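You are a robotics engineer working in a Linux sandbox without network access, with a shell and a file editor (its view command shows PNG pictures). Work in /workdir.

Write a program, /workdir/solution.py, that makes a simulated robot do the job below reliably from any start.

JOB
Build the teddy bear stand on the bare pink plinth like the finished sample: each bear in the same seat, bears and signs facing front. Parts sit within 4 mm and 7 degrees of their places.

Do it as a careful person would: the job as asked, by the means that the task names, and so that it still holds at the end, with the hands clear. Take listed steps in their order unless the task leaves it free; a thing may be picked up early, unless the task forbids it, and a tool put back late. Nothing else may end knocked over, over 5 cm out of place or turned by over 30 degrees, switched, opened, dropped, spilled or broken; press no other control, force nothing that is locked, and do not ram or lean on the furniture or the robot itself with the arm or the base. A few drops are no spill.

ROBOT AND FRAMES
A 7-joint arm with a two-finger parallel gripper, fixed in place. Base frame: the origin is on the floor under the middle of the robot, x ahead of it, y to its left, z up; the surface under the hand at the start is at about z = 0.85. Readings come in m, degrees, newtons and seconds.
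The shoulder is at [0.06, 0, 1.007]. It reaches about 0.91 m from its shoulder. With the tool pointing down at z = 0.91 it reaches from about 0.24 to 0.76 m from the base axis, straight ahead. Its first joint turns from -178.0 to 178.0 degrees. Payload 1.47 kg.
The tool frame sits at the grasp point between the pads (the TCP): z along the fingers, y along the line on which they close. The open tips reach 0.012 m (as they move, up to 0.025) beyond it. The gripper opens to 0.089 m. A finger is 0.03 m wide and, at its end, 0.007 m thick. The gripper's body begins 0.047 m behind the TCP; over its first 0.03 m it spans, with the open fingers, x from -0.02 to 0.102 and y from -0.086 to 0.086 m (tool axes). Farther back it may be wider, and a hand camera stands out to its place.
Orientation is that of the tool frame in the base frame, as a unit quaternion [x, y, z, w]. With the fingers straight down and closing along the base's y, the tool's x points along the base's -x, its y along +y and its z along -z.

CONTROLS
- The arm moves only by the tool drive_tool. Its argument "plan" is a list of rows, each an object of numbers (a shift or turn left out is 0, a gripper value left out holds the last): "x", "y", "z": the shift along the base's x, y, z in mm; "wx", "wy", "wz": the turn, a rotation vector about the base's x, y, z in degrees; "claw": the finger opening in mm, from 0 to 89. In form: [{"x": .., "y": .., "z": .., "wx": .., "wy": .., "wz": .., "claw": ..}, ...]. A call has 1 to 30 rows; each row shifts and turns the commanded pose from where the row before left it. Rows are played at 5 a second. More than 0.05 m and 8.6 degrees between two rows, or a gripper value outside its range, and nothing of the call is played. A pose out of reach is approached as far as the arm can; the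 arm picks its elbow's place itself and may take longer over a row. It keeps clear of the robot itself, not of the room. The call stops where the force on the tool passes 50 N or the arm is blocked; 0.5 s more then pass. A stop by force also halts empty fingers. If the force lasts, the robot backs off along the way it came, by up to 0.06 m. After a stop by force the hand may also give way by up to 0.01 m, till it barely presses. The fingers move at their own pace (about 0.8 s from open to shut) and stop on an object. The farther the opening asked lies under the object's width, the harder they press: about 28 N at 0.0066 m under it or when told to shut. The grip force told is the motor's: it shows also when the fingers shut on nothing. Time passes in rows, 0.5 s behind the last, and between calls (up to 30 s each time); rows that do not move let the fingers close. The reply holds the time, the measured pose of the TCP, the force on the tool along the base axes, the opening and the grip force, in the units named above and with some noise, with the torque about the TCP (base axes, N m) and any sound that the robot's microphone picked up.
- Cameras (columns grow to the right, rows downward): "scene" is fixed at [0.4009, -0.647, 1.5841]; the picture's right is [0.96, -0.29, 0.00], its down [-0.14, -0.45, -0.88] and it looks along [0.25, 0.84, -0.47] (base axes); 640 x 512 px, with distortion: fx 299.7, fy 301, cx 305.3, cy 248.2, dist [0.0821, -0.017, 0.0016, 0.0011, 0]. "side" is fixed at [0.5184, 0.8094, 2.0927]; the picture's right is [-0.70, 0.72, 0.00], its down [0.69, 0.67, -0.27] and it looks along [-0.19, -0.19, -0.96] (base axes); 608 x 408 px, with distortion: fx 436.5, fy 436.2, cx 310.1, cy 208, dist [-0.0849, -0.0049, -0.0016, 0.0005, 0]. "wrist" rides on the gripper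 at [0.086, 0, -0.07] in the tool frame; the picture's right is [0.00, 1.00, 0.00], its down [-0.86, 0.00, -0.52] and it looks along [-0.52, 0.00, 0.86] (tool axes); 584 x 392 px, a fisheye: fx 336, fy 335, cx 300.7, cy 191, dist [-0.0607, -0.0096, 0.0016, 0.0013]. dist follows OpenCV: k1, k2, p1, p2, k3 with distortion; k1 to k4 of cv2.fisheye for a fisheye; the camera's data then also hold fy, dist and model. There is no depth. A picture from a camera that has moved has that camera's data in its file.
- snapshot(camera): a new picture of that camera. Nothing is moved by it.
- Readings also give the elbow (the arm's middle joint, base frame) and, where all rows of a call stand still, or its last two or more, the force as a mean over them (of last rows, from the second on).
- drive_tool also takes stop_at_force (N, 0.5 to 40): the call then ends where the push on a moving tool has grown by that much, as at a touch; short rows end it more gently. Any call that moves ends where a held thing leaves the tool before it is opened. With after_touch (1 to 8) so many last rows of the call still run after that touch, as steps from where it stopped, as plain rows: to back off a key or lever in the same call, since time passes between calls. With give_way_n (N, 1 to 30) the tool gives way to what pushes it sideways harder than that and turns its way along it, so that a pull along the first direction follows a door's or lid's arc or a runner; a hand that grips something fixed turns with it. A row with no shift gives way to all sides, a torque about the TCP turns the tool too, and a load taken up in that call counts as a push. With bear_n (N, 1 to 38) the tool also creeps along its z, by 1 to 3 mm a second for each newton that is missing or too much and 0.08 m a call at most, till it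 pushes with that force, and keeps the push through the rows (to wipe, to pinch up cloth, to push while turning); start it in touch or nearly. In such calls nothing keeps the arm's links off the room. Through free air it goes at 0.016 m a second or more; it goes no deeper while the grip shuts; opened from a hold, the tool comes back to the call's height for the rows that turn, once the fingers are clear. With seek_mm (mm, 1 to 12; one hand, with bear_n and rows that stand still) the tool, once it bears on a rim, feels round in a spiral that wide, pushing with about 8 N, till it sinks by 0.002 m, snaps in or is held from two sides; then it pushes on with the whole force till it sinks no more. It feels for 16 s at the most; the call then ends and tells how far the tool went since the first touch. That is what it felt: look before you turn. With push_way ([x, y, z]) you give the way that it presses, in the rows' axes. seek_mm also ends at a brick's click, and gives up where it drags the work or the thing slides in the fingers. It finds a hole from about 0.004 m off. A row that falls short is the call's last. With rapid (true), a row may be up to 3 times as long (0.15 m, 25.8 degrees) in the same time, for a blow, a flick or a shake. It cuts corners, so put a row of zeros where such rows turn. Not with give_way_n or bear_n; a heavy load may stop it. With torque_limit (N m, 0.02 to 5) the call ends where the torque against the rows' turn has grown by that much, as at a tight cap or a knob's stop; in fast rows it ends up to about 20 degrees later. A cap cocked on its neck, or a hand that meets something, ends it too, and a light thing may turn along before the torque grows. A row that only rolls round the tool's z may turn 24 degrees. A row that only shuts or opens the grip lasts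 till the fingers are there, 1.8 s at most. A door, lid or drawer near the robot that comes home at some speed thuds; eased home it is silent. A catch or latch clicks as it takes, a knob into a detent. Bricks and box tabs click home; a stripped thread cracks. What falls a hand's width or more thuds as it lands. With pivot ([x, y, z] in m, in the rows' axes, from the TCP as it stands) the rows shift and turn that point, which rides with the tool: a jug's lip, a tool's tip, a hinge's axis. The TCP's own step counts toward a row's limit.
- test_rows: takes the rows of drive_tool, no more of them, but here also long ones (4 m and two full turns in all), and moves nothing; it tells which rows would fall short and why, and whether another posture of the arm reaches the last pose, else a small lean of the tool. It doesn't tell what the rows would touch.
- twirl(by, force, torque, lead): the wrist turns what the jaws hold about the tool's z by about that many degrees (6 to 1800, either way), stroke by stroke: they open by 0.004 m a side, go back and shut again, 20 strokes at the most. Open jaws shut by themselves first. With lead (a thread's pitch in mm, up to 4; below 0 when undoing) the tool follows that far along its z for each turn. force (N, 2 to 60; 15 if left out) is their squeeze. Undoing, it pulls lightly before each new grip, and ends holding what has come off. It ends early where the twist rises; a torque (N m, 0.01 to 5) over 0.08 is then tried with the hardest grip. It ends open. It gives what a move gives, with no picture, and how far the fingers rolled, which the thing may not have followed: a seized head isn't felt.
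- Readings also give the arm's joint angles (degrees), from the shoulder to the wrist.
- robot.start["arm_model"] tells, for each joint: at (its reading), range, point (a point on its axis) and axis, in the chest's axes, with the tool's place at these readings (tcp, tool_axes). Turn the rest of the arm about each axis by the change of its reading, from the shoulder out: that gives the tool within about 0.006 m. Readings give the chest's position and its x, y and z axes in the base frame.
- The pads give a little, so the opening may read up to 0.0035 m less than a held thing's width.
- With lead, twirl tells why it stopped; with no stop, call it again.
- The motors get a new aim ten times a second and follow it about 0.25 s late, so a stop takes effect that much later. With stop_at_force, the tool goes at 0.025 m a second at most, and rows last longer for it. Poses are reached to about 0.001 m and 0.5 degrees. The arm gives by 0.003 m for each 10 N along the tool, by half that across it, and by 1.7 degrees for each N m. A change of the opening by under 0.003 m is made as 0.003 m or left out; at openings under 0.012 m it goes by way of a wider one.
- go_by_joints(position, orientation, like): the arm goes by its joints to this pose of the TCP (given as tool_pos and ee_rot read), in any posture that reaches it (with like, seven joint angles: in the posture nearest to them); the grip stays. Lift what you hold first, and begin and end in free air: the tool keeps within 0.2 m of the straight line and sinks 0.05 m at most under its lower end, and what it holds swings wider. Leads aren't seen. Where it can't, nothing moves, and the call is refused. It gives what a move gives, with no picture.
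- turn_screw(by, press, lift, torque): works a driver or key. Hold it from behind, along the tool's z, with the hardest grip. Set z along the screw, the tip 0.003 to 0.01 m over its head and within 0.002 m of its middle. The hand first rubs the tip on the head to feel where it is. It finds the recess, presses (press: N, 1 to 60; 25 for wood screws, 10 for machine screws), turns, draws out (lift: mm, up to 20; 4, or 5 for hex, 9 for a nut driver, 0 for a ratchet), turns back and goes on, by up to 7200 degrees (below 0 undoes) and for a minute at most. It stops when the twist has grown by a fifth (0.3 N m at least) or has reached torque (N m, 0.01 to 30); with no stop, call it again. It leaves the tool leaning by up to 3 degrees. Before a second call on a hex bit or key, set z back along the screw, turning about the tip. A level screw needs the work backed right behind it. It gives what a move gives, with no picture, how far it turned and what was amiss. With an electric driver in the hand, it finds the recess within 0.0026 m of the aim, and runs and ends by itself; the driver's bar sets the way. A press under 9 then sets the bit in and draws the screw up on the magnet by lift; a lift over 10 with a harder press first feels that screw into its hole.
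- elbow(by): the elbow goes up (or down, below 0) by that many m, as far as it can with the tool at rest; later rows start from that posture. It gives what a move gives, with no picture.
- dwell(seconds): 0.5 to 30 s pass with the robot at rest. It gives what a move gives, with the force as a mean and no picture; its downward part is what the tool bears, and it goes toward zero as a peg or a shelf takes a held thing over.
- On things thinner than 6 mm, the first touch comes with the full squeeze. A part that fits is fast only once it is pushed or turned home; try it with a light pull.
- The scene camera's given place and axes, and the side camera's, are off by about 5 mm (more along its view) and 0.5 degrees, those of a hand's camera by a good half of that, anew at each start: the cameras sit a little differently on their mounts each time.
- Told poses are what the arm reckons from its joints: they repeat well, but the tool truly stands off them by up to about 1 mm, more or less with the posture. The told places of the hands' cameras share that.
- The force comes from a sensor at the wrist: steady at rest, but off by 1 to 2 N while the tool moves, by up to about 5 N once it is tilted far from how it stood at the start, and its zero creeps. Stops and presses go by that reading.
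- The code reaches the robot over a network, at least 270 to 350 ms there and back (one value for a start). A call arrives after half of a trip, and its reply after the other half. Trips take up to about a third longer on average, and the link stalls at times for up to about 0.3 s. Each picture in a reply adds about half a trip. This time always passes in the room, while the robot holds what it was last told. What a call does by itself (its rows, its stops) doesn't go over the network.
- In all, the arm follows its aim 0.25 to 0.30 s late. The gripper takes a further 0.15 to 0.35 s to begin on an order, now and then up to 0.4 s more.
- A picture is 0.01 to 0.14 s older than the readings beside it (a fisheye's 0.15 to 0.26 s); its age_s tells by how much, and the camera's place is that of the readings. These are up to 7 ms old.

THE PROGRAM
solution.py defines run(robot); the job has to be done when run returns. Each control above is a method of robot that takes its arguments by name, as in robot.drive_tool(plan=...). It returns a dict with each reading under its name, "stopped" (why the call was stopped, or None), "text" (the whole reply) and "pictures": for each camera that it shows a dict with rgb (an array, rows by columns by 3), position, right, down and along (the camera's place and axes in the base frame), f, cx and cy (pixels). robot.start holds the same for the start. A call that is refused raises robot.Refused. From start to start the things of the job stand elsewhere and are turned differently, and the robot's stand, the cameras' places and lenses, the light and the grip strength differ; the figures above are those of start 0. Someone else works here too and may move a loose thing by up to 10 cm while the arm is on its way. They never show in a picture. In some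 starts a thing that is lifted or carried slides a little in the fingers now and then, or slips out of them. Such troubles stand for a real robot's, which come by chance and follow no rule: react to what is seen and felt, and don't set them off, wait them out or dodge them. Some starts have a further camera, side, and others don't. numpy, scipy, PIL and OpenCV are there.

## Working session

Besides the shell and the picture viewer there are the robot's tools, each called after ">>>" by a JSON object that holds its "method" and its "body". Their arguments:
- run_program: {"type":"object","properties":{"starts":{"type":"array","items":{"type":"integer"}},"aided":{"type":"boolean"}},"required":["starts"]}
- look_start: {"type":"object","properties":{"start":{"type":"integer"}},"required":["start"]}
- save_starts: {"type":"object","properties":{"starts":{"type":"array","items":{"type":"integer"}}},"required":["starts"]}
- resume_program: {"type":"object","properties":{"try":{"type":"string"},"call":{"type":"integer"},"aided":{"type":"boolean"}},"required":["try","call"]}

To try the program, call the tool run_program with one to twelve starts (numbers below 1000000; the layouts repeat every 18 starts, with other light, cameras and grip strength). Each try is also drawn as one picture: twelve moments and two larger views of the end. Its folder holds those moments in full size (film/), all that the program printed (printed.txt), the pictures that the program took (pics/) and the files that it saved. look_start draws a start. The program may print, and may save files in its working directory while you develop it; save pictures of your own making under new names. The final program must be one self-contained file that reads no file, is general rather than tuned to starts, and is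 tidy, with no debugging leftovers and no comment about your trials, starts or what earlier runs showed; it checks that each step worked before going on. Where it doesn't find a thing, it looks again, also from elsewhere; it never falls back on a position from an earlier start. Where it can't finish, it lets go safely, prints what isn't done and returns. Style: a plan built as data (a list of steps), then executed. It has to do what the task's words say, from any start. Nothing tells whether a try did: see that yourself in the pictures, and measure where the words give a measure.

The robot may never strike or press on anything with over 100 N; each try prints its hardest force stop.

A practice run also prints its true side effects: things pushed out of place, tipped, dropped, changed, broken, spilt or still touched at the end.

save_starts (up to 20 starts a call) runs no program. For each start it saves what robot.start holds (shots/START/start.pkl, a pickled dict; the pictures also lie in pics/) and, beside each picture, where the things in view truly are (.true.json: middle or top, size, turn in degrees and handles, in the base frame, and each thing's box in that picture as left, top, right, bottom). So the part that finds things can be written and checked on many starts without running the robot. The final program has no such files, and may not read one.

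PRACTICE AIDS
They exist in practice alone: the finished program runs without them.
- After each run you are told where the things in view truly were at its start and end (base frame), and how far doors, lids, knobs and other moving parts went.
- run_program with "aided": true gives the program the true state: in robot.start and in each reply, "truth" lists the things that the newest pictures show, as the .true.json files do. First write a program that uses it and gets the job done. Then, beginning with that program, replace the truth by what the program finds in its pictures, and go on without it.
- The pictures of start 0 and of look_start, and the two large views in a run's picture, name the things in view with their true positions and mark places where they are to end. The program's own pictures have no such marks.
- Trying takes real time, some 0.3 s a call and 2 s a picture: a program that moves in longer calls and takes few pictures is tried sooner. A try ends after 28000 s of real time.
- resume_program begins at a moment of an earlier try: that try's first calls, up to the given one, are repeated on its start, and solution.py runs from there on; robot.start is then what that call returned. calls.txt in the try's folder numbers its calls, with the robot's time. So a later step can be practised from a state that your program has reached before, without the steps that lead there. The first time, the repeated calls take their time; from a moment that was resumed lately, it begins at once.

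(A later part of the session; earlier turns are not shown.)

```bash
cd /workdir && cat src/f_builder.py | head -430
```

```text
# ---------------------------------------------------------------- moving and looking

@dataclass(eq=False)
class Hold:
    thing: Thing
    grip: Grip
    pose: np.ndarray  # of the part, in the tool frame
    origin: np.ndarray  # where the part was taken from


class Mover:
    """Drives the arm and the fingers."""
    SAFE = TABLE + 0.28  # for the TCP over everything

    def __init__(self, robot):
        self.robot, self.reading, self.tool = robot, robot.start, tool_pose(robot.start)
        self.arm, self.scene, self.held = Arm(robot.start), Scene(), None

    def room(self, but=None):
        return Room(self.arm, self.scene, self.held.thing if self.held else but)

    def follow(self, poses, step=0.045, claw=None, **guard):
        """Drives the tool through the poses and rests there. Gives why it was stopped, or None."""
        rows, last = [], self.tool
        for pose in poses:
            shift, turn = pose[:3, 3] - last[:3, 3], rotvec(pose[:3, :3] @ last[:3, :3].T) / DEG
            count = int(np.ceil(max(np.linalg.norm(shift) / step, np.linalg.norm(turn) / 8) - 1e-3))
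            rows += [dict(zip(('x', 'y', 'z', 'wx', 'wy', 'wz'), np.round(np.r_[shift / MM, turn] / count, 3)))
                     for _ in range(count)]
            last = pose if count else last
        rows.append({'x': 0})
        if claw is not None:
            rows = [{**row, 'claw': claw / MM} for row in rows]
        for batch in np.array_split(rows, (len(rows) + 29) // 30):
            self.reading = self.robot.drive_tool(plan=list(batch), **guard)
            if self.reading['stopped']:
                break
        reached = tool_pose(self.reading)
        distance, angle = gap(reached, last)
        self.tool = trued(last) if distance < 1.5 * MM and angle < 1 and not self.reading['stopped'] else reached
        return self.reading['stopped'] or ('the arm fell short' if distance > 6 * MM or angle > 3 else None)

    def move(self, poses, **options):
        stopped = self.follow(poses, **options)
        if stopped:
            raise Trouble(stopped)

    def claw(self, opening):
        self.reading = self.robot.drive_tool(plan=[{'claw': opening / MM}])

    def holding(self):
        return self.held is not None and self.reading['opening'] > max(self.held.grip.width / 2, 1.5 * MM)

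    def body(self):
        hand = PALM + fingers(self.reading['opening'])
        return hand + self.held.thing.kind.bulk.at(self.held.pose) if self.held else hand

    def go(self, pose, **options):
        """Takes the hand to the pose by a clear route."""
        self.move(self.room().route(self.tool, pose, self.body()), **options)

    def above(self, pose):
        high = self.arm.raised(pose, self.SAFE)
        return shifted(pose, (self.SAFE - pose[2, 3]) * UP) if high is None else high

    def rise(self):
        if self.tool[2, 3] < self.SAFE - 0.015:
            try:
                self.go(self.above(self.tool))
            except Trouble:
                self.follow([shifted(self.tool, (self.SAFE - self.tool[2, 3]) * UP)], stop_at_force=10)

    def jump(self, pose):
        """Goes to the pose by the joints, with the elbow up. Gives whether the robot found a way."""
        joints = self.arm.joints(pose)
        if joints is None:
            return False
        try:
            self.reading = self.robot.go_by_joints(position=list(pose[:3, 3]), like=list(joints / DEG),
                                                   orientation=list(Rotation.from_matrix(pose[:3, :3]).as_quat()))
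        except self.robot.Refused:
            print('    refused', pose[:3, 3].round(3), (joints / DEG).round(), self.reading['joint angles'])  #D
            return False
        self.tool = tool_pose(self.reading)
        if self.reading['stopped']:
            raise Trouble(self.reading['stopped'])
        self.follow([])
        return True

    def fly(self, pose):
        """Takes the hand to a pose high over everything; if need be by way of one halfway there."""
        self.rise()
        bearing = np.clip((self.arm.polar(self.tool)[0] + self.arm.polar(pose)[0]) / 2, -80 * DEG, 80 * DEG)
        halfway = frame(hand_axes(bearing / DEG, 0), self.arm.point(bearing, 0.4, self.SAFE + 0.05))
        if not (self.jump(pose) or (self.jump(halfway) and self.jump(pose))):
            raise Trouble('the arm cannot get there')


class Lookout(Mover):
    """Keeps the scene up to date with the wrist camera."""
    SETTLED = np.array([1.5 * MM, 1.5 * MM, 0.5 * MM, 0.1 * DEG, 0.1 * DEG, 0.5 * DEG])

    def __init__(self, robot):
        super().__init__(robot)
        self.camera = Camera(robot.start['pictures']['wrist'])
        self.survey = []  # the overviews from before the work begins

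    def look(self):
        view = View(self.camera, self.robot.snapshot(camera='wrist')['pictures']['wrist'], self.reading)
        self.tool = shifted(view.tool, 0.6 * (self.tool - view.tool)[:3, 3])
        return view

    def look_at(self, target, ways):
        """Pictures of the target from high up, as near as can be to each (distance, turn from its bearing, slant)."""
        bearing, views = self.arm.polar(frame(origin=target))[0] / DEG, []
        aim = apply(self.camera.seat, np.array([0, -0.08, 1.0])) - self.camera.seat[:3, 3]
        options = lattice(np.arange(-0.08, 0.25, 0.04), np.arange(-60, 61, 15), np.arange(-36, 60, 6))
        for way in ways:
            for distance, turn, slant in way + options[np.argsort(np.linalg.norm(options / [0.08, 30, 15], axis=1))]:
                axes = hand_axes(bearing + turn, slant + 27)
                pose = frame(axes, target - axes @ (self.camera.seat[:3, 3] + distance * aim))
                if pose[2, 3] > self.SAFE - 0.01 and self.arm.reaches(pose):
                    with contextlib.suppress(Trouble):
                        self.fly(pose)
                        views.append(self.look())
                    break
        return views

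    def look_round(self, target):
        return self.look_at(target, [(0.36, -70, -28), (0.36, 0, 32), (0.36, 70, -28)])

    def sweep(self, bearings):
        """Pictures of the table at these bearings, by turns of its near and of its far part."""
        ways = itertools.cycle([(0.58, (0.46, 0, 20)), (0.68, (0.42, 0, -3))])
        return [view for bearing, (radius, way) in zip(bearings, ways)
                for view in self.look_at(self.arm.point(bearing * DEG, radius, TABLE), [way])]

    @property
    def bearing(self):
        return self.arm.polar(frame(origin=self.scene.plinth.middle))[0] / DEG

    def find_plinth(self):
        """Finds the plinth, and from it how the camera sits on its mount."""
        plinth, first = self.scene.plinth, self.arm.polar(self.tool)[0] / DEG
        View(self.camera, self.robot.start['pictures']['wrist'], self.robot.start)
        self.claw(0.089)
        for aside in (0, 30, -30, 60, -60, 90, -90, 120, -120):
            seen = best_of(self.scene.leads(plinth, self.sweep([np.clip(first + aside, -120, 120)])))
            if seen.colour < 0.3:
                continue
            views = self.look_at(seen.pose[:3, 3], [(0.38, -80, -20), (0.38, 0, 0), (0.38, 80, -20)])
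            seen = sight(PLINTH, turns(seen.pose, range(0, 360, 10)), views, 0.03) if views else best_of([])
            if seen.colour > 0.4:
                pose, outline = fit(PLINTH.shape, seen.pose, views, reaches=(10, 6, 4, 3, 2, 2), mount=True)
                print('plinth', pose[:3, 3], outline, self.camera.mount[:3, 3] / MM)  #D
                if outline > 0.65:
                    plinth.pose, self.survey = pose, views
                    return
                self.camera.mount = np.eye(4)
        raise Trouble('the plinth was not found')

    def study_sample(self, point):
        """Which bear has which seat and which sign which socket, if the sample stands near this point; else None."""
        pose, views = frame(origin=(*point[:2], TABLE)), []
        for way in ((0.42, 0, 35), (0.42, 35, 25), (0.42, -35, 45)):
            views += self.look_at(pose[:3, 3] + 0.08 * UP, [way])
            seen = sight(SAMPLE, turns(pose, range(0, 360, 20)), views, 0.15) if views else best_of([])
            if seen.likely:
                pose = seen.pose
                seated, lead = read_sample(pose, views, BEARS, SEATS)
                posted, sign_lead = read_sample(pose, views, SIGNS, SIGN_SOCKETS)
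                print('sample', [n[:3] for n in seated + posted], np.round([lead, sign_lead, seen.colour, seen.outline], 2))  #D
                if min(lead, sign_lead) > 0.25:
                    self.scene.sample.pose = pose
                    self.survey += views
                    return seated, posted
        return None

    def find_sample(self):
        for aside in (0, 55, -55, 90, -90):
            if aside:
                far = self.arm.point(np.clip(self.bearing + aside, -120, 120) * DEG, 0.85, TABLE)
                self.survey += self.look_at(far, [(0.55, 0, 40)])
            for point in blobs('plinth', TABLE + SAMPLE.patch[0], SAMPLE.patch[1], self.survey)[:3]:
                layout = np.linalg.norm(point - self.scene.plinth.middle) > 0.18 and self.study_sample(point)
                if layout:
                    return layout
        raise Trouble('the sample could not be read')

    def take_stock(self):
        """Finds all things and maps the table. Gives the sample's bears and signs."""
        self.find_plinth()
        self.survey += self.sweep(self.bearing + np.arange(-60, 61, 15))
        layout = self.find_sample()
        for sure in (True, False):
            for thing in self.scene.things:
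                if thing.pose is None:
                    leads = self.scene.leads(thing, self.survey)
                    seen = best_of(leads) if sure else self.follow_up(thing, leads, self.survey, fallen=False)
                    thing.lose(self.scene.plinth.pose)
                    if seen.certain if sure else seen.likely:
                        thing.pose = seen.pose
        self.scene.carve(self.survey)
        return layout

    def follow_up(self, thing, leads, views, fallen):
        """The best sighting after a closer look at the doubtful leads. The new pictures are added to the views."""
        sightings = []
        for seen in leads[:3]:
            if seen.merit + 0.2 < best_of(sightings).merit:
                break
            if not seen.certain:
                point = apply(seen.pose, thing.kind.patch[0] * UP)
                close = self.look_round(point)
                views += close
                again = self.scene.examine(thing, point, close, fallen)
                seen = best_of([seen, again]) if again.outline > 0.3 and gap(seen.pose, again.pose)[0] < 0.01 else again
            sightings.append(seen)
            if seen.certain:
                break
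        return best_of(sightings)

    def search(self, thing, views):
        """Looks for a lost thing in these pictures, then round its last place, then over the whole table."""
        seen = best_of([])
        for more in (list, lambda: self.look_round(thing.middle), lambda: self.sweep(self.bearing + np.arange(-60, 61, 15))):
            views = views + more()
            if views:
                leads = self.scene.leads(thing, views, fallen=bool(thing.kind.grips))
                seen = best_of([seen, self.follow_up(thing, leads, views, fallen=bool(thing.kind.grips))])
            if seen.certain:
                break
        if seen.likely:
            thing.pose = seen.pose
            self.scene.clutter = self.scene.clutter[thing.kind.bulk.at(seen.pose).distance(self.scene.clutter) > 0.015]
            print('    found', thing.name, round(seen.colour, 2), round(seen.outline, 2), self.robot.off(thing, seen.pose))  #D

    def check(self, thing, views):
        """Whether the pictures show the thing about where it was; if so, it is there from now on."""
        kind, hiding = thing.kind, self.scene.hiding(thing, thing.pose)
        sides = 2 if kind.lettered else kind.sides
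        seen = judge(kind, thing.pose, views, hiding=hiding)
        angles = range(0, 360 // sides, 15) if upright(thing.pose) else (0, -10, 10)
        moved = sight(kind, turns(thing.pose, angles), views, 0.015, hiding)
        if moved.merit > seen.merit + 0.05:
            seen = moved
            seen.pose = min(kind.alike(seen.pose, sides), key=lambda pose: gap(pose, thing.pose)[1])
        print('    check', thing.name, round(seen.colour, 2), round(seen.outline, 2), 'moved %.1f mm %.1f deg' % tuple(np.array(gap(seen.pose, thing.pose)) * [1000, 1]), self.robot.off(thing, seen.pose))  #D
        if seen.likely:
            thing.pose = seen.pose
        return seen.likely

    def check_plinth(self, views):
        """Whether the pictures show the plinth where it was; if clearly so, its pose is taken from them."""
        plinth = self.scene.plinth
        hiding = self.scene.hiding(plinth, plinth.pose)
        if self.held:
            carried = self.held.thing.kind.shape.at(self.tool @ self.held.pose).blank()
            hiding = hiding + carried if hiding else carried
        pose, outline = fit(PLINTH.shape, plinth.pose, views, self.SETTLED, hiding=hiding, reaches=(4, 3, 2, 2))
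        print('    plinth', round(outline, 2), ((pose - plinth.pose)[:3, 3] / MM).round(1), round(gap(pose, plinth.pose)[1], 2))  #D
        if outline > 0.7:
            self.scene.move_plinth(pose)
        return outline > 0.45

    def refind_plinth(self, views):
        """Looks for the plinth round its last place."""
        plinth = self.scene.plinth
        seen = sight(PLINTH, turns(plinth.pose, range(-90, 91, 10)), views, 0.12)
        pose, outline = fit(PLINTH.shape, seen.pose, views, hiding=self.scene.hiding(plinth, seen.pose))
        print('    plinth again', round(seen.colour, 2), round(outline, 2), gap(pose, plinth.pose))  #D
        if outline > 0.55:
            self.scene.move_plinth(pose)

    def check_held(self, view):
        """Finds how the part sits in the fingers: as it did, unless a slide fits the picture clearly better."""
        kind, pose = self.held.thing.kind, view.tool @ self.held.pose
        about = view.tool @ frame(origin=(0, 0, fingertip(self.held.grip.width) - PAD))
        firm = np.array([1.5 * MM, 0.5 * MM, 0.3 * MM, 0.3 * DEG, 0.3 * DEG, 0.4 * DEG])
        loose = np.array([5 * MM, 1 * MM, 5 * MM, 1.5 * DEG, 5 * DEG, 1.5 * DEG])
        seen = judge(kind, pose, [view], firm, about=about)
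        slid = [judge(kind, pose, [view], loose, about=about)]
        if seen.outline < 0.7:
            line = np.arange(-12, 13, 3) * MM
            shifts = lattice(line, [0], line) @ view.tool[:3, :3].T
            for angles in np.arange(-28, 29, 4).reshape(-1, 3):
                poses = [pivoted(pose, about[:3, 3], angle * DEG * about[:3, 1]) for angle in angles]
                slid.append(judge(kind, match(kind.shape, poses, [view], shifts)[0], [view], loose, about=about))
        slid = best_of(slid)
        risen = max(0, (apply(slid.pose, kind.middle) - apply(pose, kind.middle))[2])
        doubt = 0.12 + min(0.2, 0.05 * risen / MM) + 0.008 * gap(slid.pose, pose)[1]
        print('    held %.2f %.2f | %.2f %.2f' % (seen.colour, seen.outline, slid.colour, slid.outline), end=' ')  #D
        if slid.likely and slid.merit > seen.merit + doubt:
            seen = slid
            print('SLID', end=' ')  #D
        change = inv(about) @ seen.pose @ self.held.grip.pose @ inv(view.tool) @ about  #D
        print((change[:3, 3] / MM).round(1), (rotvec(change[:3, :3]) / DEG).round(1), self.robot.off(self.held.thing, seen.pose))  #D
        self.held.pose = inv(view.tool) @ seen.pose

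    def missed(self, thing, views):
        """Whether the pictures have a good view of the thing's place and do not show it there."""
        seeing = [view for view in best_views(thing.middle, views) if self.scene.exposed(thing, view) > 0.4]
        return len(seeing) > 1 and not self.check(thing, seeing)

    def audit(self, point, spared):
        """Looks round this point, checks all parts near it but the spared, and searches for what is lost."""
        views = self.look_round(point)
        if views and np.linalg.norm(self.scene.plinth.middle - point) < 0.2 and not self.check_plinth(views):
            self.refind_plinth(views)
        parts = [part for name, part in self.scene.parts.items() if name not in spared]
        lost = [part for part in parts if part.pose is None]
        missed = [part for part in parts
                  if part not in lost and np.linalg.norm(part.middle - point) < 0.2 and self.missed(part, views)]
        for part in missed:
            part.lose(part.pose)
        for part in lost + missed:
            if part in missed:
                part.pose = part.last
                if not self.missed(part, views):
                    continue
                part.lose(part.last)
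            self.search(part, views if np.linalg.norm(part.middle - point) < 0.12 else [])


# ---------------------------------------------------------------- the job

@dataclass
class Step:
    part: str
    place: np.ndarray  # on the plinth
    needs: tuple = ()  # the parts that bear it
    after: tuple = ()  # the parts that it would be in the way of


def make_plan(seated, posted):
    """The steps from the ground up, given the sample's bears seat by seat and its signs socket by socket."""
    def frame_step(name, **order):
        return Step(name, FRAME[name][1], **order)
    return [
        frame_step('left post'),
        frame_step('right post'),
        frame_step('long step', needs=('left post', 'right post')),
        *(Step(bear, seat, after=('long step',)) for bear, seat in zip(seated[:3], SEATS[:3])),
        *(Step(bear, seat, needs=('long step',)) for bear, seat in zip(seated[3:5], SEATS[3:5])),
        frame_step('tall post', after=('long step', *seated[3:5])),
        frame_step('square step', needs=('tall post',), after=('long step', *seated[3:5])),
        *(Step(sign, socket) for sign, socket in zip(posted, SIGN_SOCKETS)),
        Step(seated[5], SEATS[5], needs=('square step',)),
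    ]


class Builder(Lookout):
    """Works through the plan."""
    TRIES = 10  # for each step
    CLOSE, HOME = (2.8 * MM, 5), (4 * MM, 7)  # how far a part may be seen off its place: loose, and felt to go home
    HOPS = [radius * MM * euler(z=angle)[0] for radius, count in ((0, 3), (0.9, 5), (1.8, 8), (2.8, 10))
            for angle in np.arange(count) * 360 / count]  # where to try a part that meets the rim of its hole

    def __init__(self, robot):
        super().__init__(robot)
        self.plan, self.tries = [], collections.Counter()
        self.taken = collections.defaultdict(list)  # for each part, the tool's poses in which it was to be taken

    # ---- one part

    def pick(self, thing, grip):
        take = thing.pose @ grip.pose
        opening, _ = self.room(but=thing).spread(grip, [take, backed(take, 0.025)])
        self.fly(self.above(backed(take, APPROACH)))
        view = self.look()
        if view.shows(thing.middle) and not self.check(thing, [view]):
            raise Trouble(f'the {thing.name} is not where it was')
        self.go(backed(thing.pose @ grip.pose, APPROACH), claw=opening)
        if not self.check(thing, [self.look()]) or gap(thing.pose @ grip.pose, take)[1] > 12:
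            raise Trouble(f'the {thing.name} is not as it was')
        take = thing.pose @ grip.pose
        self.move([backed(take, APPROACH - 0.005)])
        self.move([take], step=0.005, stop_at_force=8)
        if not self.check(thing, [self.look()]) or np.greater(gap(thing.pose @ grip.pose, take), (4 * MM, 8)).any():
            raise Trouble(f'the {thing.name} has moved')
        self.move([thing.pose @ grip.pose], step=0.005, stop_at_force=8)
        self.claw(0)
        print('    grip', self.reading['opening'], round(grip.width, 4), self.reading['grasp_force'], self.reading['ft_force'])  #D
        if abs(self.reading['opening'] - grip.width) > (5 if upright(thing.pose) else 9) * MM or self.reading['opening'] < MM:
            self.claw(opening)
            raise Trouble(f'the fingers did not close on the {thing.name} as they should')
        self.held = Hold(thing, grip, inv(grip.pose), thing.pose)
        thing.lose(thing.pose)
        self.move([shifted(self.tool, thing.kind.lift)], step=0.012)

    def line_up(self, place, height):
        """Brings the held part to this height over its place, guided by the camera; gives the tool's pose for it."""
        kind = self.held.thing.kind
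        skew = min(1, 0.5 * MM / kind.bulk.half[0, 0] / DEG) if kind.sunk else 2
        for _ in range(5):
            view = self.look()
            self.check_held(view)
            self.check_plinth([view])
            part, goal = self.tool @ self.held.pose, shifted(self.scene.plinth.pose @ place, height * UP)
            distance, angle = gap(part, goal)
            if distance < 2.5 * MM and angle < skew:
                break
            tool = goal @ inv(self.held.pose) if angle > skew else shifted(self.tool, (goal - part)[:3, 3])
            if angle > 4 and self.room().room_for(self.held.grip, [shifted(tool, -height * UP), tool]) < MM:
                raise Trouble(f'the {self.held.thing.name} has turned too far in the fingers')
            self.move([shifted(tool, max(0, part[2, 3] - goal[2, 3]) * UP), tool], step=0.01)
        return shifted(self.tool, (goal - self.tool @ self.held.pose)[:3, 3])

    def lower(self, over, height, force):
        """Lowers the held part from this pose till it is borne; gives how much higher that is than expected."""
        self.follow([over, shifted(over, -(height + 8 * MM) * UP)], step=0.003, stop_at_force=force)
        high = self.tool[2, 3] - over[2, 3] + height
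        print('    seated', round(high / MM, 1), self.reading['ft_force'])  #D
        if not self.holding():
            raise Trouble(f'the {self.held.thing.name} slipped out')
        if not self.reading['stopped'] and high < -7 * MM:
            raise Trouble(f'nothing bears the {self.held.thing.name}')
        return high

    def put(self, place):
        """Sets the held part at this place on the plinth."""
        thing, plinth = self.held.thing, self.scene.plinth
        sunk = thing.kind.sunk
        self.go(shifted(plinth.pose @ place, thing.kind.lift) @ inv(self.held.pose))
        if not self.check_plinth([self.look()]):
            self.refind_plinth(self.look_at(plinth.middle, [(0.4, 0, 0)]) or [self.look()])
            self.go(shifted(plinth.pose @ place, thing.kind.lift) @ inv(self.held.pose))
        height = sunk + 3 * MM
        for aside in self.HOPS if sunk else self.HOPS[:2]:
            high = self.lower(shifted(self.line_up(place, height), aside), height, 6 if sunk else 4)
```

```bash
cd /workdir && sed -n 430,610p src/f_builder.py; cat src/y_debug.py
```

```text
            high = self.lower(shifted(self.line_up(place, height), aside), height, 6 if sunk else 4)
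            if high < max(sunk / 2, 5 * MM):
                self.let_go(plinth.pose @ place)
                return
            self.move([shifted(self.tool, max(height - high, 3 * MM) * UP)])
        raise Trouble(f'the {thing.name} did not go home')

    def set_down(self, pose):
        """Sets the held part at this pose on the table or in the holder."""
        lift = self.held.thing.kind.lift
        for _ in range(2):
            self.go(shifted(pose, lift) @ inv(self.held.pose))
            self.check_held(self.look())
        over = shifted(pose, lift) @ inv(self.held.pose)
        for aside in self.HOPS[:8]:
            self.move([over], step=0.012)
            if self.lower(shifted(over, aside), lift[2], 4) < 8 * MM:
                self.let_go(pose)
                return
        raise Trouble(f'something is under the {self.held.thing.name}')

    def let_go(self, pose):
        """Leaves the held part where it is borne, and checks that it stands at this pose."""
        thing, away = self.held.thing, shifted(self.tool, 0.045 * UP)
        self.claw(self.room().spread(self.held.grip, [self.tool, away])[0])
        self.held, thing.pose = None, pose
        self.move([away], step=0.02)
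        if not self.check(thing, [self.look()]):
            raise Trouble(f'the {thing.name} is not seen where it was put')

    def do(self, move):
        self.taken[move.thing.name].append(move.thing.pose @ move.grip.pose)
        self.pick(move.thing, move.grip)
        self.leave(move.place)

    def leave(self, pose):
        if self.scene.on_plinth(pose[:3, 3]) and upright(pose):
            self.put(inv(self.scene.plinth.pose) @ pose)
        else:
            self.set_down(pose)

    def parking(self):
        """A place for the held part: where it came from, else the nearest that is free."""
        room, kind, part = self.room(), self.held.thing.kind, self.tool @ self.held.pose
        places = [place for lie in [np.eye(4), kind.rest_like(part)] for place in room.free_places(kind, lie)]
        places.sort(key=lambda place: np.dot(gap(place, part), [500, 1]))
        for place in [self.held.origin] * (not self.scene.on_plinth(self.held.origin[:3, 3])) + places:
            if room.room_for(self.held.grip, [place @ inv(self.held.pose)]) > MM:
                return place
        raise Trouble('there is no free place')

    def free_hand(self):
        """Sets down whatever the fingers still hold, and takes the hand up."""
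        if self.holding():
            with contextlib.suppress(Trouble):
                self.move([shifted(self.tool, self.held.thing.kind.lift)], step=0.012)
                self.set_down(self.parking())
        if self.holding():
            self.follow([shifted(self.tool, (TABLE - self.tool[2, 3]) * UP)], step=0.004, stop_at_force=4)
            self.claw(min(self.reading['opening'] + 0.012, 0.089))
        if self.held:
            self.held.thing.lose(self.tool @ self.held.pose)
            self.held = None
        self.follow([shifted(self.tool, 0.03 * UP)], step=0.012)
        self.rise()
        self.claw(0.089)

    # ---- what comes next

    def in_place(self, step):
        thing = self.scene.parts[step.part]
        limits, places = self.HOME if thing.kind.sunk else self.CLOSE, thing.kind.alike(self.scene.plinth.pose @ step.place)
        return thing.pose is not None and any(np.less(gap(thing.pose, place), limits).all() for place in places)

    def bearers(self):
        """The parts that are known to be in place because they bear others that are."""
        names = set()
        for step in reversed(self.plan):
            if step.part in names or self.in_place(step):
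                names.update(step.needs)
        return names

    def open_steps(self):
        return [step for step in self.plan if step.part not in self.bearers() and not self.in_place(step)]

    def given_up(self):
        return {name for name, count in self.tries.items() if count >= self.TRIES}

    def ready(self, step):
        """Whether what bears the part is in place, and nothing else lies where it is to go."""
        waiting = {other.part for other in self.open_steps()}
        place = self.scene.parts[step.part].kind.bulk.at(self.scene.plinth.pose @ step.place)
        others = [self.scene.parts[name] for name in waiting - {step.part}]
        return waiting.isdisjoint(step.needs) and all(
            place.distance(apply(other.pose, other.kind.skin)).min() > 0 for other in others if other.pose is not None)

    def due(self, patient):
        """The steps that may come next: of parts that lie astray on the plinth, then in the plan's order."""
        steps = {step.part: step for step in self.open_steps() if step.part not in self.given_up()}
        astray = [part.name for part in self.scene.others() if part.name in steps and self.scene.on_plinth(part.middle)]
        free = [name for name, step in steps.items() if self.ready(step) and not (patient and steps.keys() & step.after)]
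        return [steps[name] for name in dict.fromkeys(astray + free)]

    def stations(self, step, room, least):
        """Where the part may go next, the best first: its place, upright somewhere else, somewhere as it lies."""
        thing, place = self.scene.parts[step.part], self.scene.plinth.pose @ step.place
        kind, ready = thing.kind, self.ready(step)
        if ready and (upright(thing.pose) or kind.lettered):
            yield kind.alike(place)
        standing = kind.alike(place, 4) * ready if kind.lettered else room.free_places(kind, np.eye(4))
        yield room.onward(kind, standing, kind.alike(place), least) if ready and upright(thing.pose) else standing
        if kind.holds and not upright(thing.pose):
            yield room.onward(kind, room.free_places(kind, kind.rest_like(thing.pose)), standing, least)

    def move_for(self, step, least):
        """A move with this much room round the hand that takes the part to its place or nearer to that; or None."""
        thing = self.scene.parts[step.part]
        if thing.pose is None:
            self.tries[step.part] += 3
            self.search(thing, [])
        room = self.room(but=thing)
        grips = [] if thing.pose is None else thing.kind.grips_at(thing.pose)
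        if any(room.room_to_take(thing.kind, grip, thing.pose) > least for grip in grips):
            for places in self.stations(step, room, least):
                if move := room.choose(thing, places, least, self.taken[step.part]):
                    return move
        print('    no grip', thing.name, least)  #D
        return None

    def next_move(self):
        """The first due move with room to spare; failing that with less room, or out of the plan's order."""
        for patient, least in ((True, 6 * MM), (True, 3 * MM), (False, 3 * MM), (False, 0.5 * MM)):
            for step in self.due(patient):
                if move := self.move_for(step, least):
                    return move
        return None

    # ---- the whole

    def work(self):
        """Makes the moves that can be made; after any trouble it looks at how things stand."""
        while move := self.next_move():
            print(move.thing.name, self.reading['clock'])  #D
            self.tries[move.thing.name] += 1
            try:
                self.do(move)
            except (Trouble, self.robot.Refused) as trouble:
                print(f'{move.thing.name}: {trouble}')
                self.free_hand()
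                self.audit(move.thing.middle, self.bearers() | self.given_up())

    def run(self):
        try:
            self.plan = make_plan(*self.take_stock())
            for _ in range(4):
                self.work()
                print('final look', self.reading['clock'])  #D
                for step in self.due(patient=False):
                    self.audit(self.scene.parts[step.part].middle, self.bearers() | self.given_up())
                self.audit(self.scene.plinth.middle + 0.06 * UP, self.bearers() | self.given_up())
                if not self.due(patient=False):
                    break
        except (Trouble, self.robot.Refused) as trouble:
            print(f'Stopped: {trouble}')
            self.free_hand()
        missing = [step.part for step in self.open_steps()] if self.plan else list(self.scene.parts)
        print(f'Not in place: {", ".join(missing)}.' if missing else 'The stand is built.')


def run(robot):
    return debug_run(robot)  #D
    Builder(robot).run()


import pickle, sys, traceback, time as _time
class Logged:
    NAMES = {'plinth': 'bear stand plinth', 'sample': 'finished sample', 'holder': 'post holder', 'left post': 'short post', 'right post': 'short post'}
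    def __init__(s, robot):
        s.robot, s.start, s.Refused, s.log, s.truth, s.n = robot, robot.start, robot.Refused, [('start', {}, s.pack(robot.start))], robot.start.get('truth'), 0
    def pack(s, r):
        r = dict(r); r['pictures'] = {k: {**p, 'rgb': cv2.imencode('.png', p['rgb'])[1]} for k, p in (r.get('pictures') or {}).items() if k == 'wrist'}
        return r
    def __getattr__(s, name):
        def call(**kw):
            r = getattr(s.robot, name)(**kw); s.log.append((name, kw, s.pack(r)))
            if name == 'snapshot':
                s.truth = r.get('truth'); print('  [pic %d call %d]' % (s.n, len(s.log) - 1)); s.n += 1
            if r.get('stopped'): print('  [call %d stopped: %s]' % (len(s.log) - 1, r['stopped'][:45]))
            snd = [l for l in r['text'].split('\n') if 'sound' in l or 'heard' in l]
            if snd: print('  [call %d %s]' % (len(s.log) - 1, snd))
            return r
        return call
    def off(s, thing, pose):
        name = s.NAMES.get(thing.name, 'pocket bear' if 'bear' in thing.name else thing.name)
        c = thing.kind.bulk.at(pose).corners().reshape(-1, 3); c = apply(pose, np.array([0, 0, thing.kind.bulk.corners()[..., 2].max() / 2]))
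        ts = [t for t in s.truth or [] if t['name'] == name]
        if not ts: return ''
        t = min(ts, key=lambda t: np.linalg.norm(c - t['centre'])); sym = 360 / thing.kind.sides
        return 'TRUE off %s yaw %.1f tilt %s' % (((c - t['centre']) / MM).round(1), (np.arctan2(pose[1, 0], pose[0, 0]) / DEG - t.get('yaw', 0) + sym / 2) % sym - sym / 2, t.get('tilt'))
    def __enter__(s):
        s.out = sys.stdout; sys.stdout = open('debug.txt', 'w', buffering=1); s.t = _time.process_time()
    def __exit__(s, kind, err, tb):
        if err: traceback.print_exception(err, file=sys.stdout)
        sys.stdout = s.out; print(open('debug.txt').read().strip().split('\n')[-1][:200]); pickle.dump(s.log, open('log.pkl', 'wb'))
        print('cpu', round(_time.process_time() - s.t), 'pics', s.n, repr(err))
        return True

MODE = {}
def debug_run(robot):
    robot = Logged(robot); S = []
    class B(Builder):
        def next_move(b):
            S.append(dict(step=None, call=len(robot.log) - 1, poses={t.name: (t.pose, t.last) for t in b.scene.things}, clutter=b.scene.clutter, bare=b.scene.bare,
                          mount=b.camera.mount, tool=b.tool, plan=[(p.part, p.place, p.needs, p.after) for p in b.plan]))
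            pickle.dump(S, open('states.pkl', 'wb'))
            if MODE.get('survey'):
                for t in b.scene.things: print(t.name, t.pose is not None)
                raise SystemExit
            return super().next_move()
        def go(b, pose, **k):
            name = b.held and b.held.thing.name
            if name in drops and np.linalg.norm((pose - b.tool)[:2, 3]) > 0.05:
                drops.remove(name); path = b.room().route(b.tool, pose, b.body())
                first = next(i for i, p in enumerate(path) if np.linalg.norm((p - b.tool)[:2, 3]) > 0.02)
                n = first + int(rng.random() ** 2 * MODE.get('far', 1) * (len(path) - first)); print('INJECT drop', name, n, len(path))
                b.move(path[:n + 1]); b.claw(min(.089, b.reading['opening'] + .012)); raise Trouble('the held thing left the tool')
            return super().go(pose, **k)
    rng = np.random.default_rng(int(robot.start['pictures']['wrist']['rgb'].sum()) + MODE.get('salt', 0))
    drops = [str(rng.choice(group)) for group in MODE.get('drop', [])]
    with robot:
        B(robot).run()
```

```bash
cd /workdir && cat src/d_scene.py src/e_motion.py
```

```text
# ---------------------------------------------------------------- what stands where

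@dataclass(eq=False)
class Thing:
    name: str
    kind: Kind
    pose: np.ndarray = None  # None while it is lost or in the hand
    last: np.ndarray = None  # its pose when it was lost

    @property
    def middle(self):
        return apply(self.last if self.pose is None else self.pose, self.kind.middle)

    def lose(self, last):
        self.pose, self.last = None, last


@dataclass(eq=False)
class Sighting:
    pose: np.ndarray
    colour: float  # the resemblance
    outline: float  # the share of the outline that lies on edges

    @property
    def merit(self):
        return self.outline + self.colour / 2

    @property
    def likely(self):
        return (self.colour > 0.15 and self.outline > 0.38 and self.merit > 0.55) or (self.colour > 0 and self.outline > 0.7)

    @property
    def certain(self):
        return self.colour > 0.2 and self.merit > 0.8


def best_of(sightings):
    return max(sightings, key=lambda seen: seen.merit, default=Sighting(None, 0, 0))


def best_views(point, views, count=3):
    """The views that show this point best: near, central and not behind the fingers."""
    around = point + lattice(*[[-0.025, 0, 0.025]] * 3)

    def cost(view):
        aside = np.linalg.norm(view.project(point) - view.camera.middle) / 400
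        return np.linalg.norm(point - view.eye) * (1 + aside ** 2) + 1 - view.shows(around).mean()
    return sorted((view for view in views if view.shows(point)), key=cost)[:count]


def judge(kind, pose, views, slack=RESTING, hiding=None, about=None):
    """Fits a thing to the pictures from this pose on."""
    pose, outline = fit(kind.shape, pose, views, slack, about, hiding)
    return Sighting(pose, match(kind.shape, [pose], views, hiding=hiding)[1], outline)


def sight(kind, poses, views, radius, hiding=None):
    """Looks for a thing within the radius of one of these poses."""
    pose, colour = match(kind.shape, poses, views, slides(radius, 5))
    if colour < 0.1:
        return Sighting(pose, colour, 0)
    pose, _ = match(kind.shape, turns(pose, (0, -5, 5)), views, slides(radius / 5, 3))
    return judge(kind, pose, views, hiding=hiding)


def sight_fallen(kind, point, floor, views, hiding=None):
    """Looks for a thing that lies in any way on this floor, or leans there, with its patch near the point."""
    shifts, guesses = slides(max(1.5 * kind.patch[1], 0.8 * kind.shape.half[0].max()), 5), []
    for rest in kind.rests:
        poses = [shifted(pose, np.r_[(point - apply(pose, kind.patch[0] * UP))[:2], floor])
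                 for pose in turns(rest, range(0, 360, 15))]
        guesses += [match(kind.shape, half, views, shifts) for half in (poses[:12], poses[12:])]
    guesses.sort(key=lambda guess: -guess[1])
    sightings = []
    for pose, colour in guesses[:6]:
        if colour < max(0.1, guesses[0][1] - 0.2):
            break
        for angle in (14, 10, 7, 4):
            poses = [pivoted(pose, apply(pose, kind.middle), angle * DEG * axis)
                     for axis in (0 * UP, *np.eye(3), *-np.eye(3))]
            pose, _ = match(kind.shape, poses, views, lattice(*[[-0.5, 0, 0.5]] * 3) * angle * MM)
        pose = judge(kind, pose, views, FREE, hiding).pose
        sightings.append(judge(kind, pose, views, FREE, hiding))
    return best_of(sightings)


def lettered_side(pose, views):
    """A sign's pose with its front on the side that bears the lettering."""
    points = apply(pose, lattice(np.linspace(-14, 14, 15), [0], np.linspace(128, 148, 11)) * MM)
    vote = 0
    for view in views:
        facing = -unit(view.eye - points.mean(0)) @ pose[:3, 1]
        if view.shows(points).all():
            tones = view.pick(view.rgb, view.project(points))[:, 1] / view.white[1]
            vote += facing ** 3 * (min(tones.std(), 0.12) - 0.06)
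    return pose if vote >= 0 else pose @ spot(yaw=180)


def read_sample(pose, views, kinds, places):
    """Which of these kinds the sample has at each of these places, and the least lead over another reading."""
    scores = np.zeros((len(places), len(kinds)))
    for i, place in enumerate(places):
        for j, kind in enumerate(kinds.values()):
            seeing = best_views(apply(pose @ place, kind.patch[0] * UP), views)
            scores[i, j] = match(kind.shape, [pose @ place], seeing, slides(3 * MM, 1))[1] if seeing else 0
    rows, chosen = linear_sum_assignment(-scores)
    kept = scores[rows, chosen]
    swapped = scores[:, chosen] + scores[:, chosen].T - kept - kept[:, None]
    return [list(kinds)[j] for j in chosen], -swapped[np.triu_indices(len(places), 1)].max()


class Scene:
    """The things of the job, and the room that everything else on the table takes up."""

    def __init__(self):
        self.plinth, self.sample, self.holder = Thing('plinth', PLINTH), Thing('sample', SAMPLE), Thing('holder', HOLDER)
        kinds = {**{name: kind for name, (kind, _) in FRAME.items()}, **SIGNS, **BEARS}
        self.parts = {name: Thing(name, kind) for name, kind in kinds.items()}
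        self.things = [self.plinth, self.sample, self.holder, *self.parts.values()]
        self.clutter = np.zeros((0, 3))  # points on whatever else stands on the table
        self.bare = np.zeros((0, 3))  # points of the table where something can be set down

    def others(self, thing=None):
        return [other for other in self.things if other is not thing and other.pose is not None]

    def hiding(self, thing, pose):
        """The known things near this pose, as something that can only hide the thing."""
        near = [other.kind.shape.at(other.pose) for other in self.others(thing)
                if np.linalg.norm(other.middle - pose[:3, 3]) < 0.22]
        return joined(near).blank() if near else None

    def taken(self, thing, pose):
        """Whether the thing, at this pose, would lie within another."""
        bulk, bulks = thing.kind.bulk.at(pose), [other.kind.bulk.at(other.pose) for other in self.others(thing)]
        return any(min(other.distance(bulk.centre).min(), bulk.distance(other.centre).min()) < -3 * MM for other in bulks)

    def floor(self, point):
        """The height of the level top under this point."""
        tops = [other.kind.bulk.at(other.pose) for other in self.others()
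                if not other.kind.holds and other is not self.sample]
        return max([TABLE] + [2 - top.cast(np.r_[point[:2], 2], -UP[None])[1][0] for top in tops])

    def exposed(self, thing, view):
        """The share of the thing that neither the fingers nor known things hide in this view."""
        points, hiding = apply(thing.pose, thing.kind.skin[::5]), self.hiding(thing, thing.pose)
        return np.mean(view.shows(points) & (hiding is None or hiding.cast(view.eye, points - view.eye)[1] > 0.99))

    def on_plinth(self, point):
        x, y, _ = apply(inv(self.plinth.pose), point)
        return (np.abs([x, y]) < PLINTH.bulk.half[0, :2]).all()

    def move_plinth(self, pose):
        change = pose @ inv(self.plinth.pose)
        for thing in [other for other in self.others() if self.on_plinth(other.middle)]:
            thing.pose = trued(change @ thing.pose)

    def examine(self, thing, point, views, fallen):
        """The best sighting of the thing with its patch near this point, where no known thing is."""
        kind, (height, size) = thing.kind, thing.kind.patch
        pose, seeing = frame(origin=(*point[:2], TABLE + kind.foot)), best_views(point, views)
        if not seeing:
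            return best_of([])
        hiding = self.hiding(thing, pose)
        radius = max(1.4 * size, 0.8 * kind.shape.half[0, 0])
        sightings = [sight(kind, turns(pose, range(0, 360 // kind.sides, 15)), seeing, radius, hiding)]
        if fallen:
            sightings.append(sight_fallen(kind, point, self.floor(point), seeing, hiding))
        seen = best_of(seen for seen in sightings if seen.outline and not self.taken(thing, seen.pose))
        seen.outline = min(seen.outline, 0.4 * len(seeing))
        if kind.lettered and seen.outline:
            seen.pose = lettered_side(seen.pose, views)
        print('   ', thing.name, point.round(3), round(seen.colour, 2), round(seen.outline, 2), seen.outline and round(np.arccos(seen.pose[2, 2] * .999999) / DEG))  #D
        return seen

    def patches(self, thing, height, views):
        """The patches of the thing's paint at this height that are within reach and on no known thing."""
        points = blobs(thing.kind.shape.paint[0], height, thing.kind.patch[1], views)
        radius = np.hypot(points[:, 0], points[:, 1])
        points = points[(radius > 0.3) & (radius < 0.9)]
        for other in self.others(thing):
            points = points[other.kind.bulk.at(other.pose).distance(points) > 0]
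        return list(points)

    def leads(self, thing, views, fallen=False):
        """Sightings of the thing, standing on the table or else fallen anywhere; the best first."""
        kind, sightings = thing.kind, []
        points = self.patches(thing, TABLE + kind.foot + kind.patch[0], views)[:4 if fallen else 15]
        if fallen:
            lying = 1.5 * min(apply(rest, kind.middle)[2] for rest in kind.rests)
            for floor in {TABLE} | {round(self.floor(other.middle), 2) for other in self.others()}:
                points += [point for point in self.patches(thing, floor + lying, views)[:10]
                           if abs(self.floor(point) - floor) < 0.01]
            points.sort(key=lambda point: np.linalg.norm(point - thing.middle))
        for point in points:
            sightings.append(self.examine(thing, point, views, fallen))
            if sightings[-1].certain:
                break
        return sorted((seen for seen in sightings if seen.merit > 0.35), key=lambda seen: -seen.merit)

    def carve(self, views):
        """Takes as clutter all room over the table through which no picture shows table, floor or a known thing."""
        cell = 0.01
        line, heights = np.arange(-1.1, 1.1, cell), TABLE + np.arange(0.015, 0.3, cell)
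        points = lattice(line, line, heights)
        radius = np.hypot(points[:, 0], points[:, 1])
        left, seen = np.flatnonzero((radius > 0.3) & (radius < 1.05)), np.zeros(len(points), np.uint8)
        for view in views:
            depth = self.free_depth(view)
            pixels = view.project(points[left])
            shown = view.pick(view.open, pixels)
            seen[left] += shown
            left = left[~shown | (np.linalg.norm(points[left] - view.eye, axis=1) > view.pick(depth, pixels))]
        solid = np.zeros(len(points), bool)
        solid[left] = seen[left] > 1
        solid = ndimage.binary_opening(solid.reshape(len(line), len(line), -1), np.ones((2, 2, 2)))
        solid &= ndimage.binary_dilation(solid[..., :4].any(2))[..., None]
        solid = ndimage.binary_propagation(solid & (heights == heights[0]), mask=solid)
        self.clutter = points[(solid & ~ndimage.binary_erosion(solid)).ravel()]

        ground = lattice(line, line, [TABLE])
        bare = chart('table', ground, views) > 0.3
        for part in self.others():
            if part.kind.grips:
                bare |= part.kind.bulk.at(part.pose).distance(ground) < 0.02
        bare = ndimage.binary_erosion(ndimage.binary_closing(bare.reshape(len(line), -1)), iterations=3)
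        self.bare = ground[bare.ravel()]

    def free_depth(self, view):
        """For each pixel, how far from the camera there is surely nothing unknown."""
        def areas(mask, gaps, least):
            mask = cv2.morphologyEx(mask.astype(np.uint8), cv2.MORPH_OPEN, np.ones((3, 3)))
            mask = cv2.morphologyEx(mask, cv2.MORPH_CLOSE, np.ones((gaps, gaps)))
            return cv2.morphologyEx(mask, cv2.MORPH_OPEN, np.ones((least, least)))
        bare = areas((view.like('table') > 0.6) | (view.rgb.min(2) > 248), 5, 7) | areas(view.like('floor') > 0.6, 9, 45)
        depth = cv2.dilate(bare, np.ones((3, 3))).astype(np.float32) * 9
        for thing in self.others():
            bulk = thing.kind.bulk.at(thing.pose)
            bulk.half = bulk.half + 4 * MM
            for i, centre in enumerate(bulk.centre):
                outline = cv2.convexHull(view.project(bulk.part(i).skin(0.03)).astype(np.int32))
                inside = cv2.fillConvexPoly(np.zeros_like(bare), outline, 1) > 0
                depth[inside] = np.maximum(depth[inside], np.linalg.norm(centre - view.eye) + np.linalg.norm(bulk.half[i]))
        return depth

    def obstacles(self, but=None):
        return np.vstack([self.clutter] + [apply(other.pose, other.kind.skin) for other in self.others(but)])


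# ---------------------------------------------------------------- reach and room

class Trouble(Exception):
    """A move or a check did not go as it should."""


class Arm:
    """The arm's kinematics, with the elbow up."""
    MAST = np.array([-0.13, 0.17])  # the post on the robot's own stand

    def __init__(self, start):
        model, chest = start['arm_model'], frame(np.array(start['chest axes']).T, start['chest position'])
        self.zero, self.range = np.array(model['at']) * DEG, np.array(model['range']) * DEG
        self.points, self.axes = apply(chest, np.array(model['point'])), unit(model['axis'] @ chest[:3, :3].T)
        self.tool = chest @ frame(Rotation.from_matrix(np.array(model['tool_axes']).T).as_matrix(), model['tcp'])
        self.shoulder = self.points[0] * [1, 1, 0]

    def polar(self, pose):
        """The pose's bearing, radius and height, and how far its camera is turned from straight outwards."""
        x, y, z = pose[:3, 3] - self.shoulder
        bearing, side = np.arctan2(y, x), np.arctan2(pose[0, 1], -pose[1, 1])
        return np.array([bearing, np.hypot(x, y), z, (side - bearing + np.pi) % (2 * np.pi) - np.pi])

    def point(self, bearing, radius, height):
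        return self.shoulder + [radius * np.cos(bearing), radius * np.sin(bearing), height]

    def forward(self, joints):
        moved, points, axes = np.eye(4), [], []
        for point, axis, angle in zip(self.points, self.axes, joints - self.zero):
            points.append(apply(moved, point))
            axes.append(moved[:3, :3] @ axis)
            turn = rot(axis * angle)
            moved = moved @ frame(turn, point - turn @ point)
        tool = moved @ self.tool
        return tool, np.array(points), np.array(axes)

    def joints(self, pose):
        """Joint angles that reach the pose with room to spare, or None."""
        bearing, _, _, roll = self.polar(pose)
        joints = np.array([bearing, 0.3, 0, 1.5, 0, 1.3, -roll])
        for _ in range(25):
            tool, points, axes = self.forward(joints)
            miss = np.r_[pose[:3, 3] - tool[:3, 3], 0.3 * rotvec(pose[:3, :3] @ tool[:3, :3].T)]
            if np.linalg.norm(miss) < 0.5 * MM:
                spare = np.minimum(joints - self.range[:, 0], self.range[:, 1] - joints) / DEG
                from_mast = np.linalg.norm(np.linspace(points[3], points[5], 8)[:, :2] - self.MAST, axis=1).min()
                return joints if spare.min() > 18 and joints[3] < 143 * DEG and from_mast > 0.12 else None
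            jacobian = np.vstack([np.cross(axes, tool[:3, 3] - points).T, 0.3 * axes.T])
            jacobian[:, 2] = 0
            change = jacobian.T @ np.linalg.solve(jacobian @ jacobian.T + 1e-4 * np.eye(6), miss)
            joints += change * min(1, 0.5 / np.abs(change).max())
        return None

    def reaches(self, *poses):
        return all(self.joints(pose) is not None for pose in poses)

    def raised(self, pose, height, pull=0):
        """The pose at this height or its own, drawn in by the pull and as far as its reach needs; or None."""
        bearing, radius, own, _ = self.polar(pose)
        for inwards in np.arange(pull, 0.3, 0.015):
            high = frame(pose[:3, :3], self.point(bearing, radius - inwards, max(own, height)))
            if self.reaches(high):
                return high
        return None

    def sweep(self, start, end):
        """Poses on an arc round the shoulder that turn the hand within the range of its last joint."""
        a, b = self.polar(start), self.polar(end)
        turn = (b - a) @ [1, 0, 0, 1]
        distance, angle = gap(start, end)
        if angle < 20:
            turn = 0
        tilt = rotvec(start[:3, :3].T @ rot(-turn * UP) @ end[:3, :3])
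        count = int(max(distance / 0.025, (abs(turn) + np.linalg.norm(tilt)) / DEG / 7)) + 1
        return [frame(rot(turn * t * UP) @ start[:3, :3] @ rot(tilt * t), self.point(*(a + (b - a) * t)[:3]))
                for t in np.linspace(0, 1, count + 1)[1:]]


APPROACH = 0.06  # the straight way in to a part


def backed(pose, by):
    return shifted(pose, -by * pose[:3, 2])


def lowest(body, pose):
    return apply(pose, body.corners())[..., 2].min()


@dataclass(eq=False)
class Move:
    thing: Thing
    grip: Grip
    place: np.ndarray


class Room:
    """Finds grips and routes that keep the hand, and what it holds, clear of the scene."""
    LEVEL = -np.cos(66 * DEG)  # how far the fingers may lean, as the upward part of their direction

    def __init__(self, arm, scene, but=None):
        self.arm, self.points, self.bare = arm, scene.obstacles(but), scene.bare
        lost = len(scene.others(but)) < len(scene.things) - (but is not None)
        self.headroom = 0.15 if lost else 0.09  # over the table, for loose things that are not where they were seen

    def clearance(self, body, poses):
        """The least distance, up to 0.03 m, between the scene and this body or the wrist at these poses."""
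        corners = body.corners().reshape(-1, 3)
        least, low, high = 0.03, corners.min(0) - 0.03, corners.max(0) + 0.03
        for pose in poses:
            local = apply(inv(pose), self.points)
            local = local[((local > low) & (local < high)).all(1)]
            back = unit((self.arm.shoulder - pose[:3, 3]) * [1, 1, 0])
            wrist = pose[:3, 3] - 0.25 * pose[:3, 2] + 0.076 * unit(back - pose[:3, 2] * (back @ pose[:3, 2]))
            tall = self.points[self.points[:, 2] > wrist[2] - 0.09]
            along = np.clip((tall - wrist) @ back, 0, 0.15)
            least = min(least, body.distance(local).min(initial=1), lowest(PALM, pose) - TABLE - 4 * MM,
                        np.linalg.norm(tall - wrist - along[:, None] * back, axis=1).min(initial=1) - 0.055)
        return least

    def route(self, start, end, body):
        """Up, across and down, as low as leaves room to spare."""
        best, best_cost = None, np.inf
        tight = min(0.01, self.clearance(body, [start, end]) - MM)
        floor = TABLE + (self.headroom if np.linalg.norm((end - start)[:2, 3]) > 0.02 else 0)
        floor += max(pose[2, 3] - lowest(body, pose) for pose in (start, end))
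        level = max(floor, min(start[2, 3], end[2, 3]))
        for cost, rise, pull in sorted((rise + 1.5 * pull, rise, pull)
                                       for rise in np.arange(0, 0.3, 0.015) for pull in (0, 0.05, 0.1)):
            if cost >= best_cost:
                break
            first, last = (self.arm.raised(pose, level + rise, pull) for pose in (start, end))
            if first is None or last is None:
                continue
            up, across, down = self.arm.sweep(start, first), self.arm.sweep(first, last), self.arm.sweep(last, end)
            room, legs = self.clearance(body, [first] + across), self.clearance(body, up + down)
            cost += 15 * max(0, 0.018 - room) + 30 * max(0, tight - legs) + (min(room, legs) < min(tight, 2 * MM))
            if cost < best_cost and self.arm.reaches(*across[::2]):
                best, best_cost = up + across + down, cost
        print('    route', round(best_cost, 3), best and round(max(p[2, 3] for p in best), 3), round(tight, 4))  #D
        if best_cost >= 1:
            raise Trouble('there is no clear way')
        return best

    def spread(self, grip, poses):
        """The opening that leaves most room round the part and the fingers at these poses, and that room."""
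        options = []
        for side in (8 * MM, 4.5 * MM):
            opening = min(grip.width + 2 * side, 0.088)
            room = self.clearance(PALM + fingers(opening), poses)
            options.append((min(room, 1.5 * side), opening))
            if room > 1.5 * side:
                break
        return max(options)[::-1]

    def room_for(self, grip, poses):
        """The room round the fingers at these poses; none if the first is too low or one is out of reach."""
        usable = poses[0][2, 2] < self.LEVEL and lowest(fingers(grip.width), poses[0]) > TABLE + 0.5 * MM
        return self.spread(grip, poses)[1] if usable and self.arm.reaches(poses[0], poses[-1]) else 0

    def room_to_take(self, kind, grip, pose):
        take = pose @ grip.pose
        return self.room_for(grip, [take, backed(take, 0.025), shifted(take, kind.lift), backed(take, APPROACH)])

    def room_to_put(self, kind, grip, pose):
        return self.room_for(grip, [pose @ grip.pose, shifted(pose @ grip.pose, kind.lift)])

    def onward(self, kind, places, goals, least):
        """Those of the places from which one grip takes the part on to one of the goals, with this much room."""
        serving = [grip for pose in places[:1] for grip in kind.grips_at(pose)
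                   if any(self.room_to_put(kind, grip, goal) > least + MM for goal in goals)]
        return [pose for pose in places if any(self.room_to_take(kind, grip, pose) > least + MM for grip in serving)]

    def choose(self, thing, places, least, tried):
        """The best move to one of the places with this much room, or None. Tool poses like those tried come later."""
        options, kind = [], thing.kind
        for grip, place in itertools.product(kind.grips_at(thing.pose), places):
            take, put = thing.pose @ grip.pose, place @ grip.pose
            if max(take[2, 2], put[2, 2]) < self.LEVEL:
                rolls = np.array([self.arm.polar(take)[3], self.arm.polar(put)[3]]) / np.pi
                leans = (np.arcsin([take[2, 0], put[2, 0]]) / DEG - 8) / 45
                cost = grip.cost + 0.5 * (leans @ leans + rolls @ rolls) + 0.3 * np.ptp(rolls)
                cost += sum(1.5 * np.exp(-np.square(np.divide(gap(take, old), (0.03, 25))).sum()) for old in tried)
                options.append((cost + 2 * gap(thing.pose, place)[0], grip, place))
        best, best_cost = None, np.inf
        at_take = functools.cache(lambda grip: self.room_to_take(kind, grip, thing.pose))
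        for cost, grip, place in sorted(options, key=lambda option: option[0]):
            if cost >= best_cost:
                break
            if at_take(grip) > least:
                rooms = np.array([at_take(grip), self.room_to_put(kind, grip, place)])
                cost += (((0.012 - rooms) / 0.009) ** 2).sum() * 2
                if rooms.min() > least and cost < best_cost:
                    best, best_cost = Move(thing, grip, place), cost
                    best.room = rooms.min()  #D
                    note = rooms  #D
        if best:  #D
            print('    grip', thing.name, round(best_cost, 2), note.round(4), 'lean', [round(np.arcsin((p @ best.grip.pose)[2, 0]) / DEG) for p in (thing.pose, best.place)], 'w', round(best.grip.width, 4), 'roll', [round(self.arm.polar(p @ best.grip.pose)[3] / DEG) for p in (thing.pose, best.place)], best.place[:3, 3].round(3), upright(best.place))  #D
        return best

    def free_places(self, kind, lie):
        """Poses in which a part can be set down, lying as given, on the freest spots of the table."""
        bulk, near = kind.bulk.at(lie), cKDTree(self.points[:, :2])
        spots = self.bare[np.abs(np.linalg.norm((self.bare - self.arm.shoulder)[:, :2], axis=1) - 0.55) < 0.14]
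        table, places = cKDTree(self.bare[:, :2]), []
        inland = table.query_ball_point(spots[:, :2], 0.05, return_length=True) / 75
        free = np.minimum(near.query(spots[:, :2])[0], 0.1) * np.minimum(inland, 1)
        for _ in range(8):
            if not free.size or free.max() < 0.015:
                break
            middle = spots[free.argmax()]
            free[np.linalg.norm(spots - middle, axis=1) < 0.07] = 0
            for turn in turns(frame(origin=middle), range(0, 360, 30)):
                under = apply(turn, bulk.skin(0.01))[:, :2]
                if near.query(under)[0].min() > 0.015 and table.query(under)[0].max() < 0.05:
                    places.append(turn @ lie)
        return places
```

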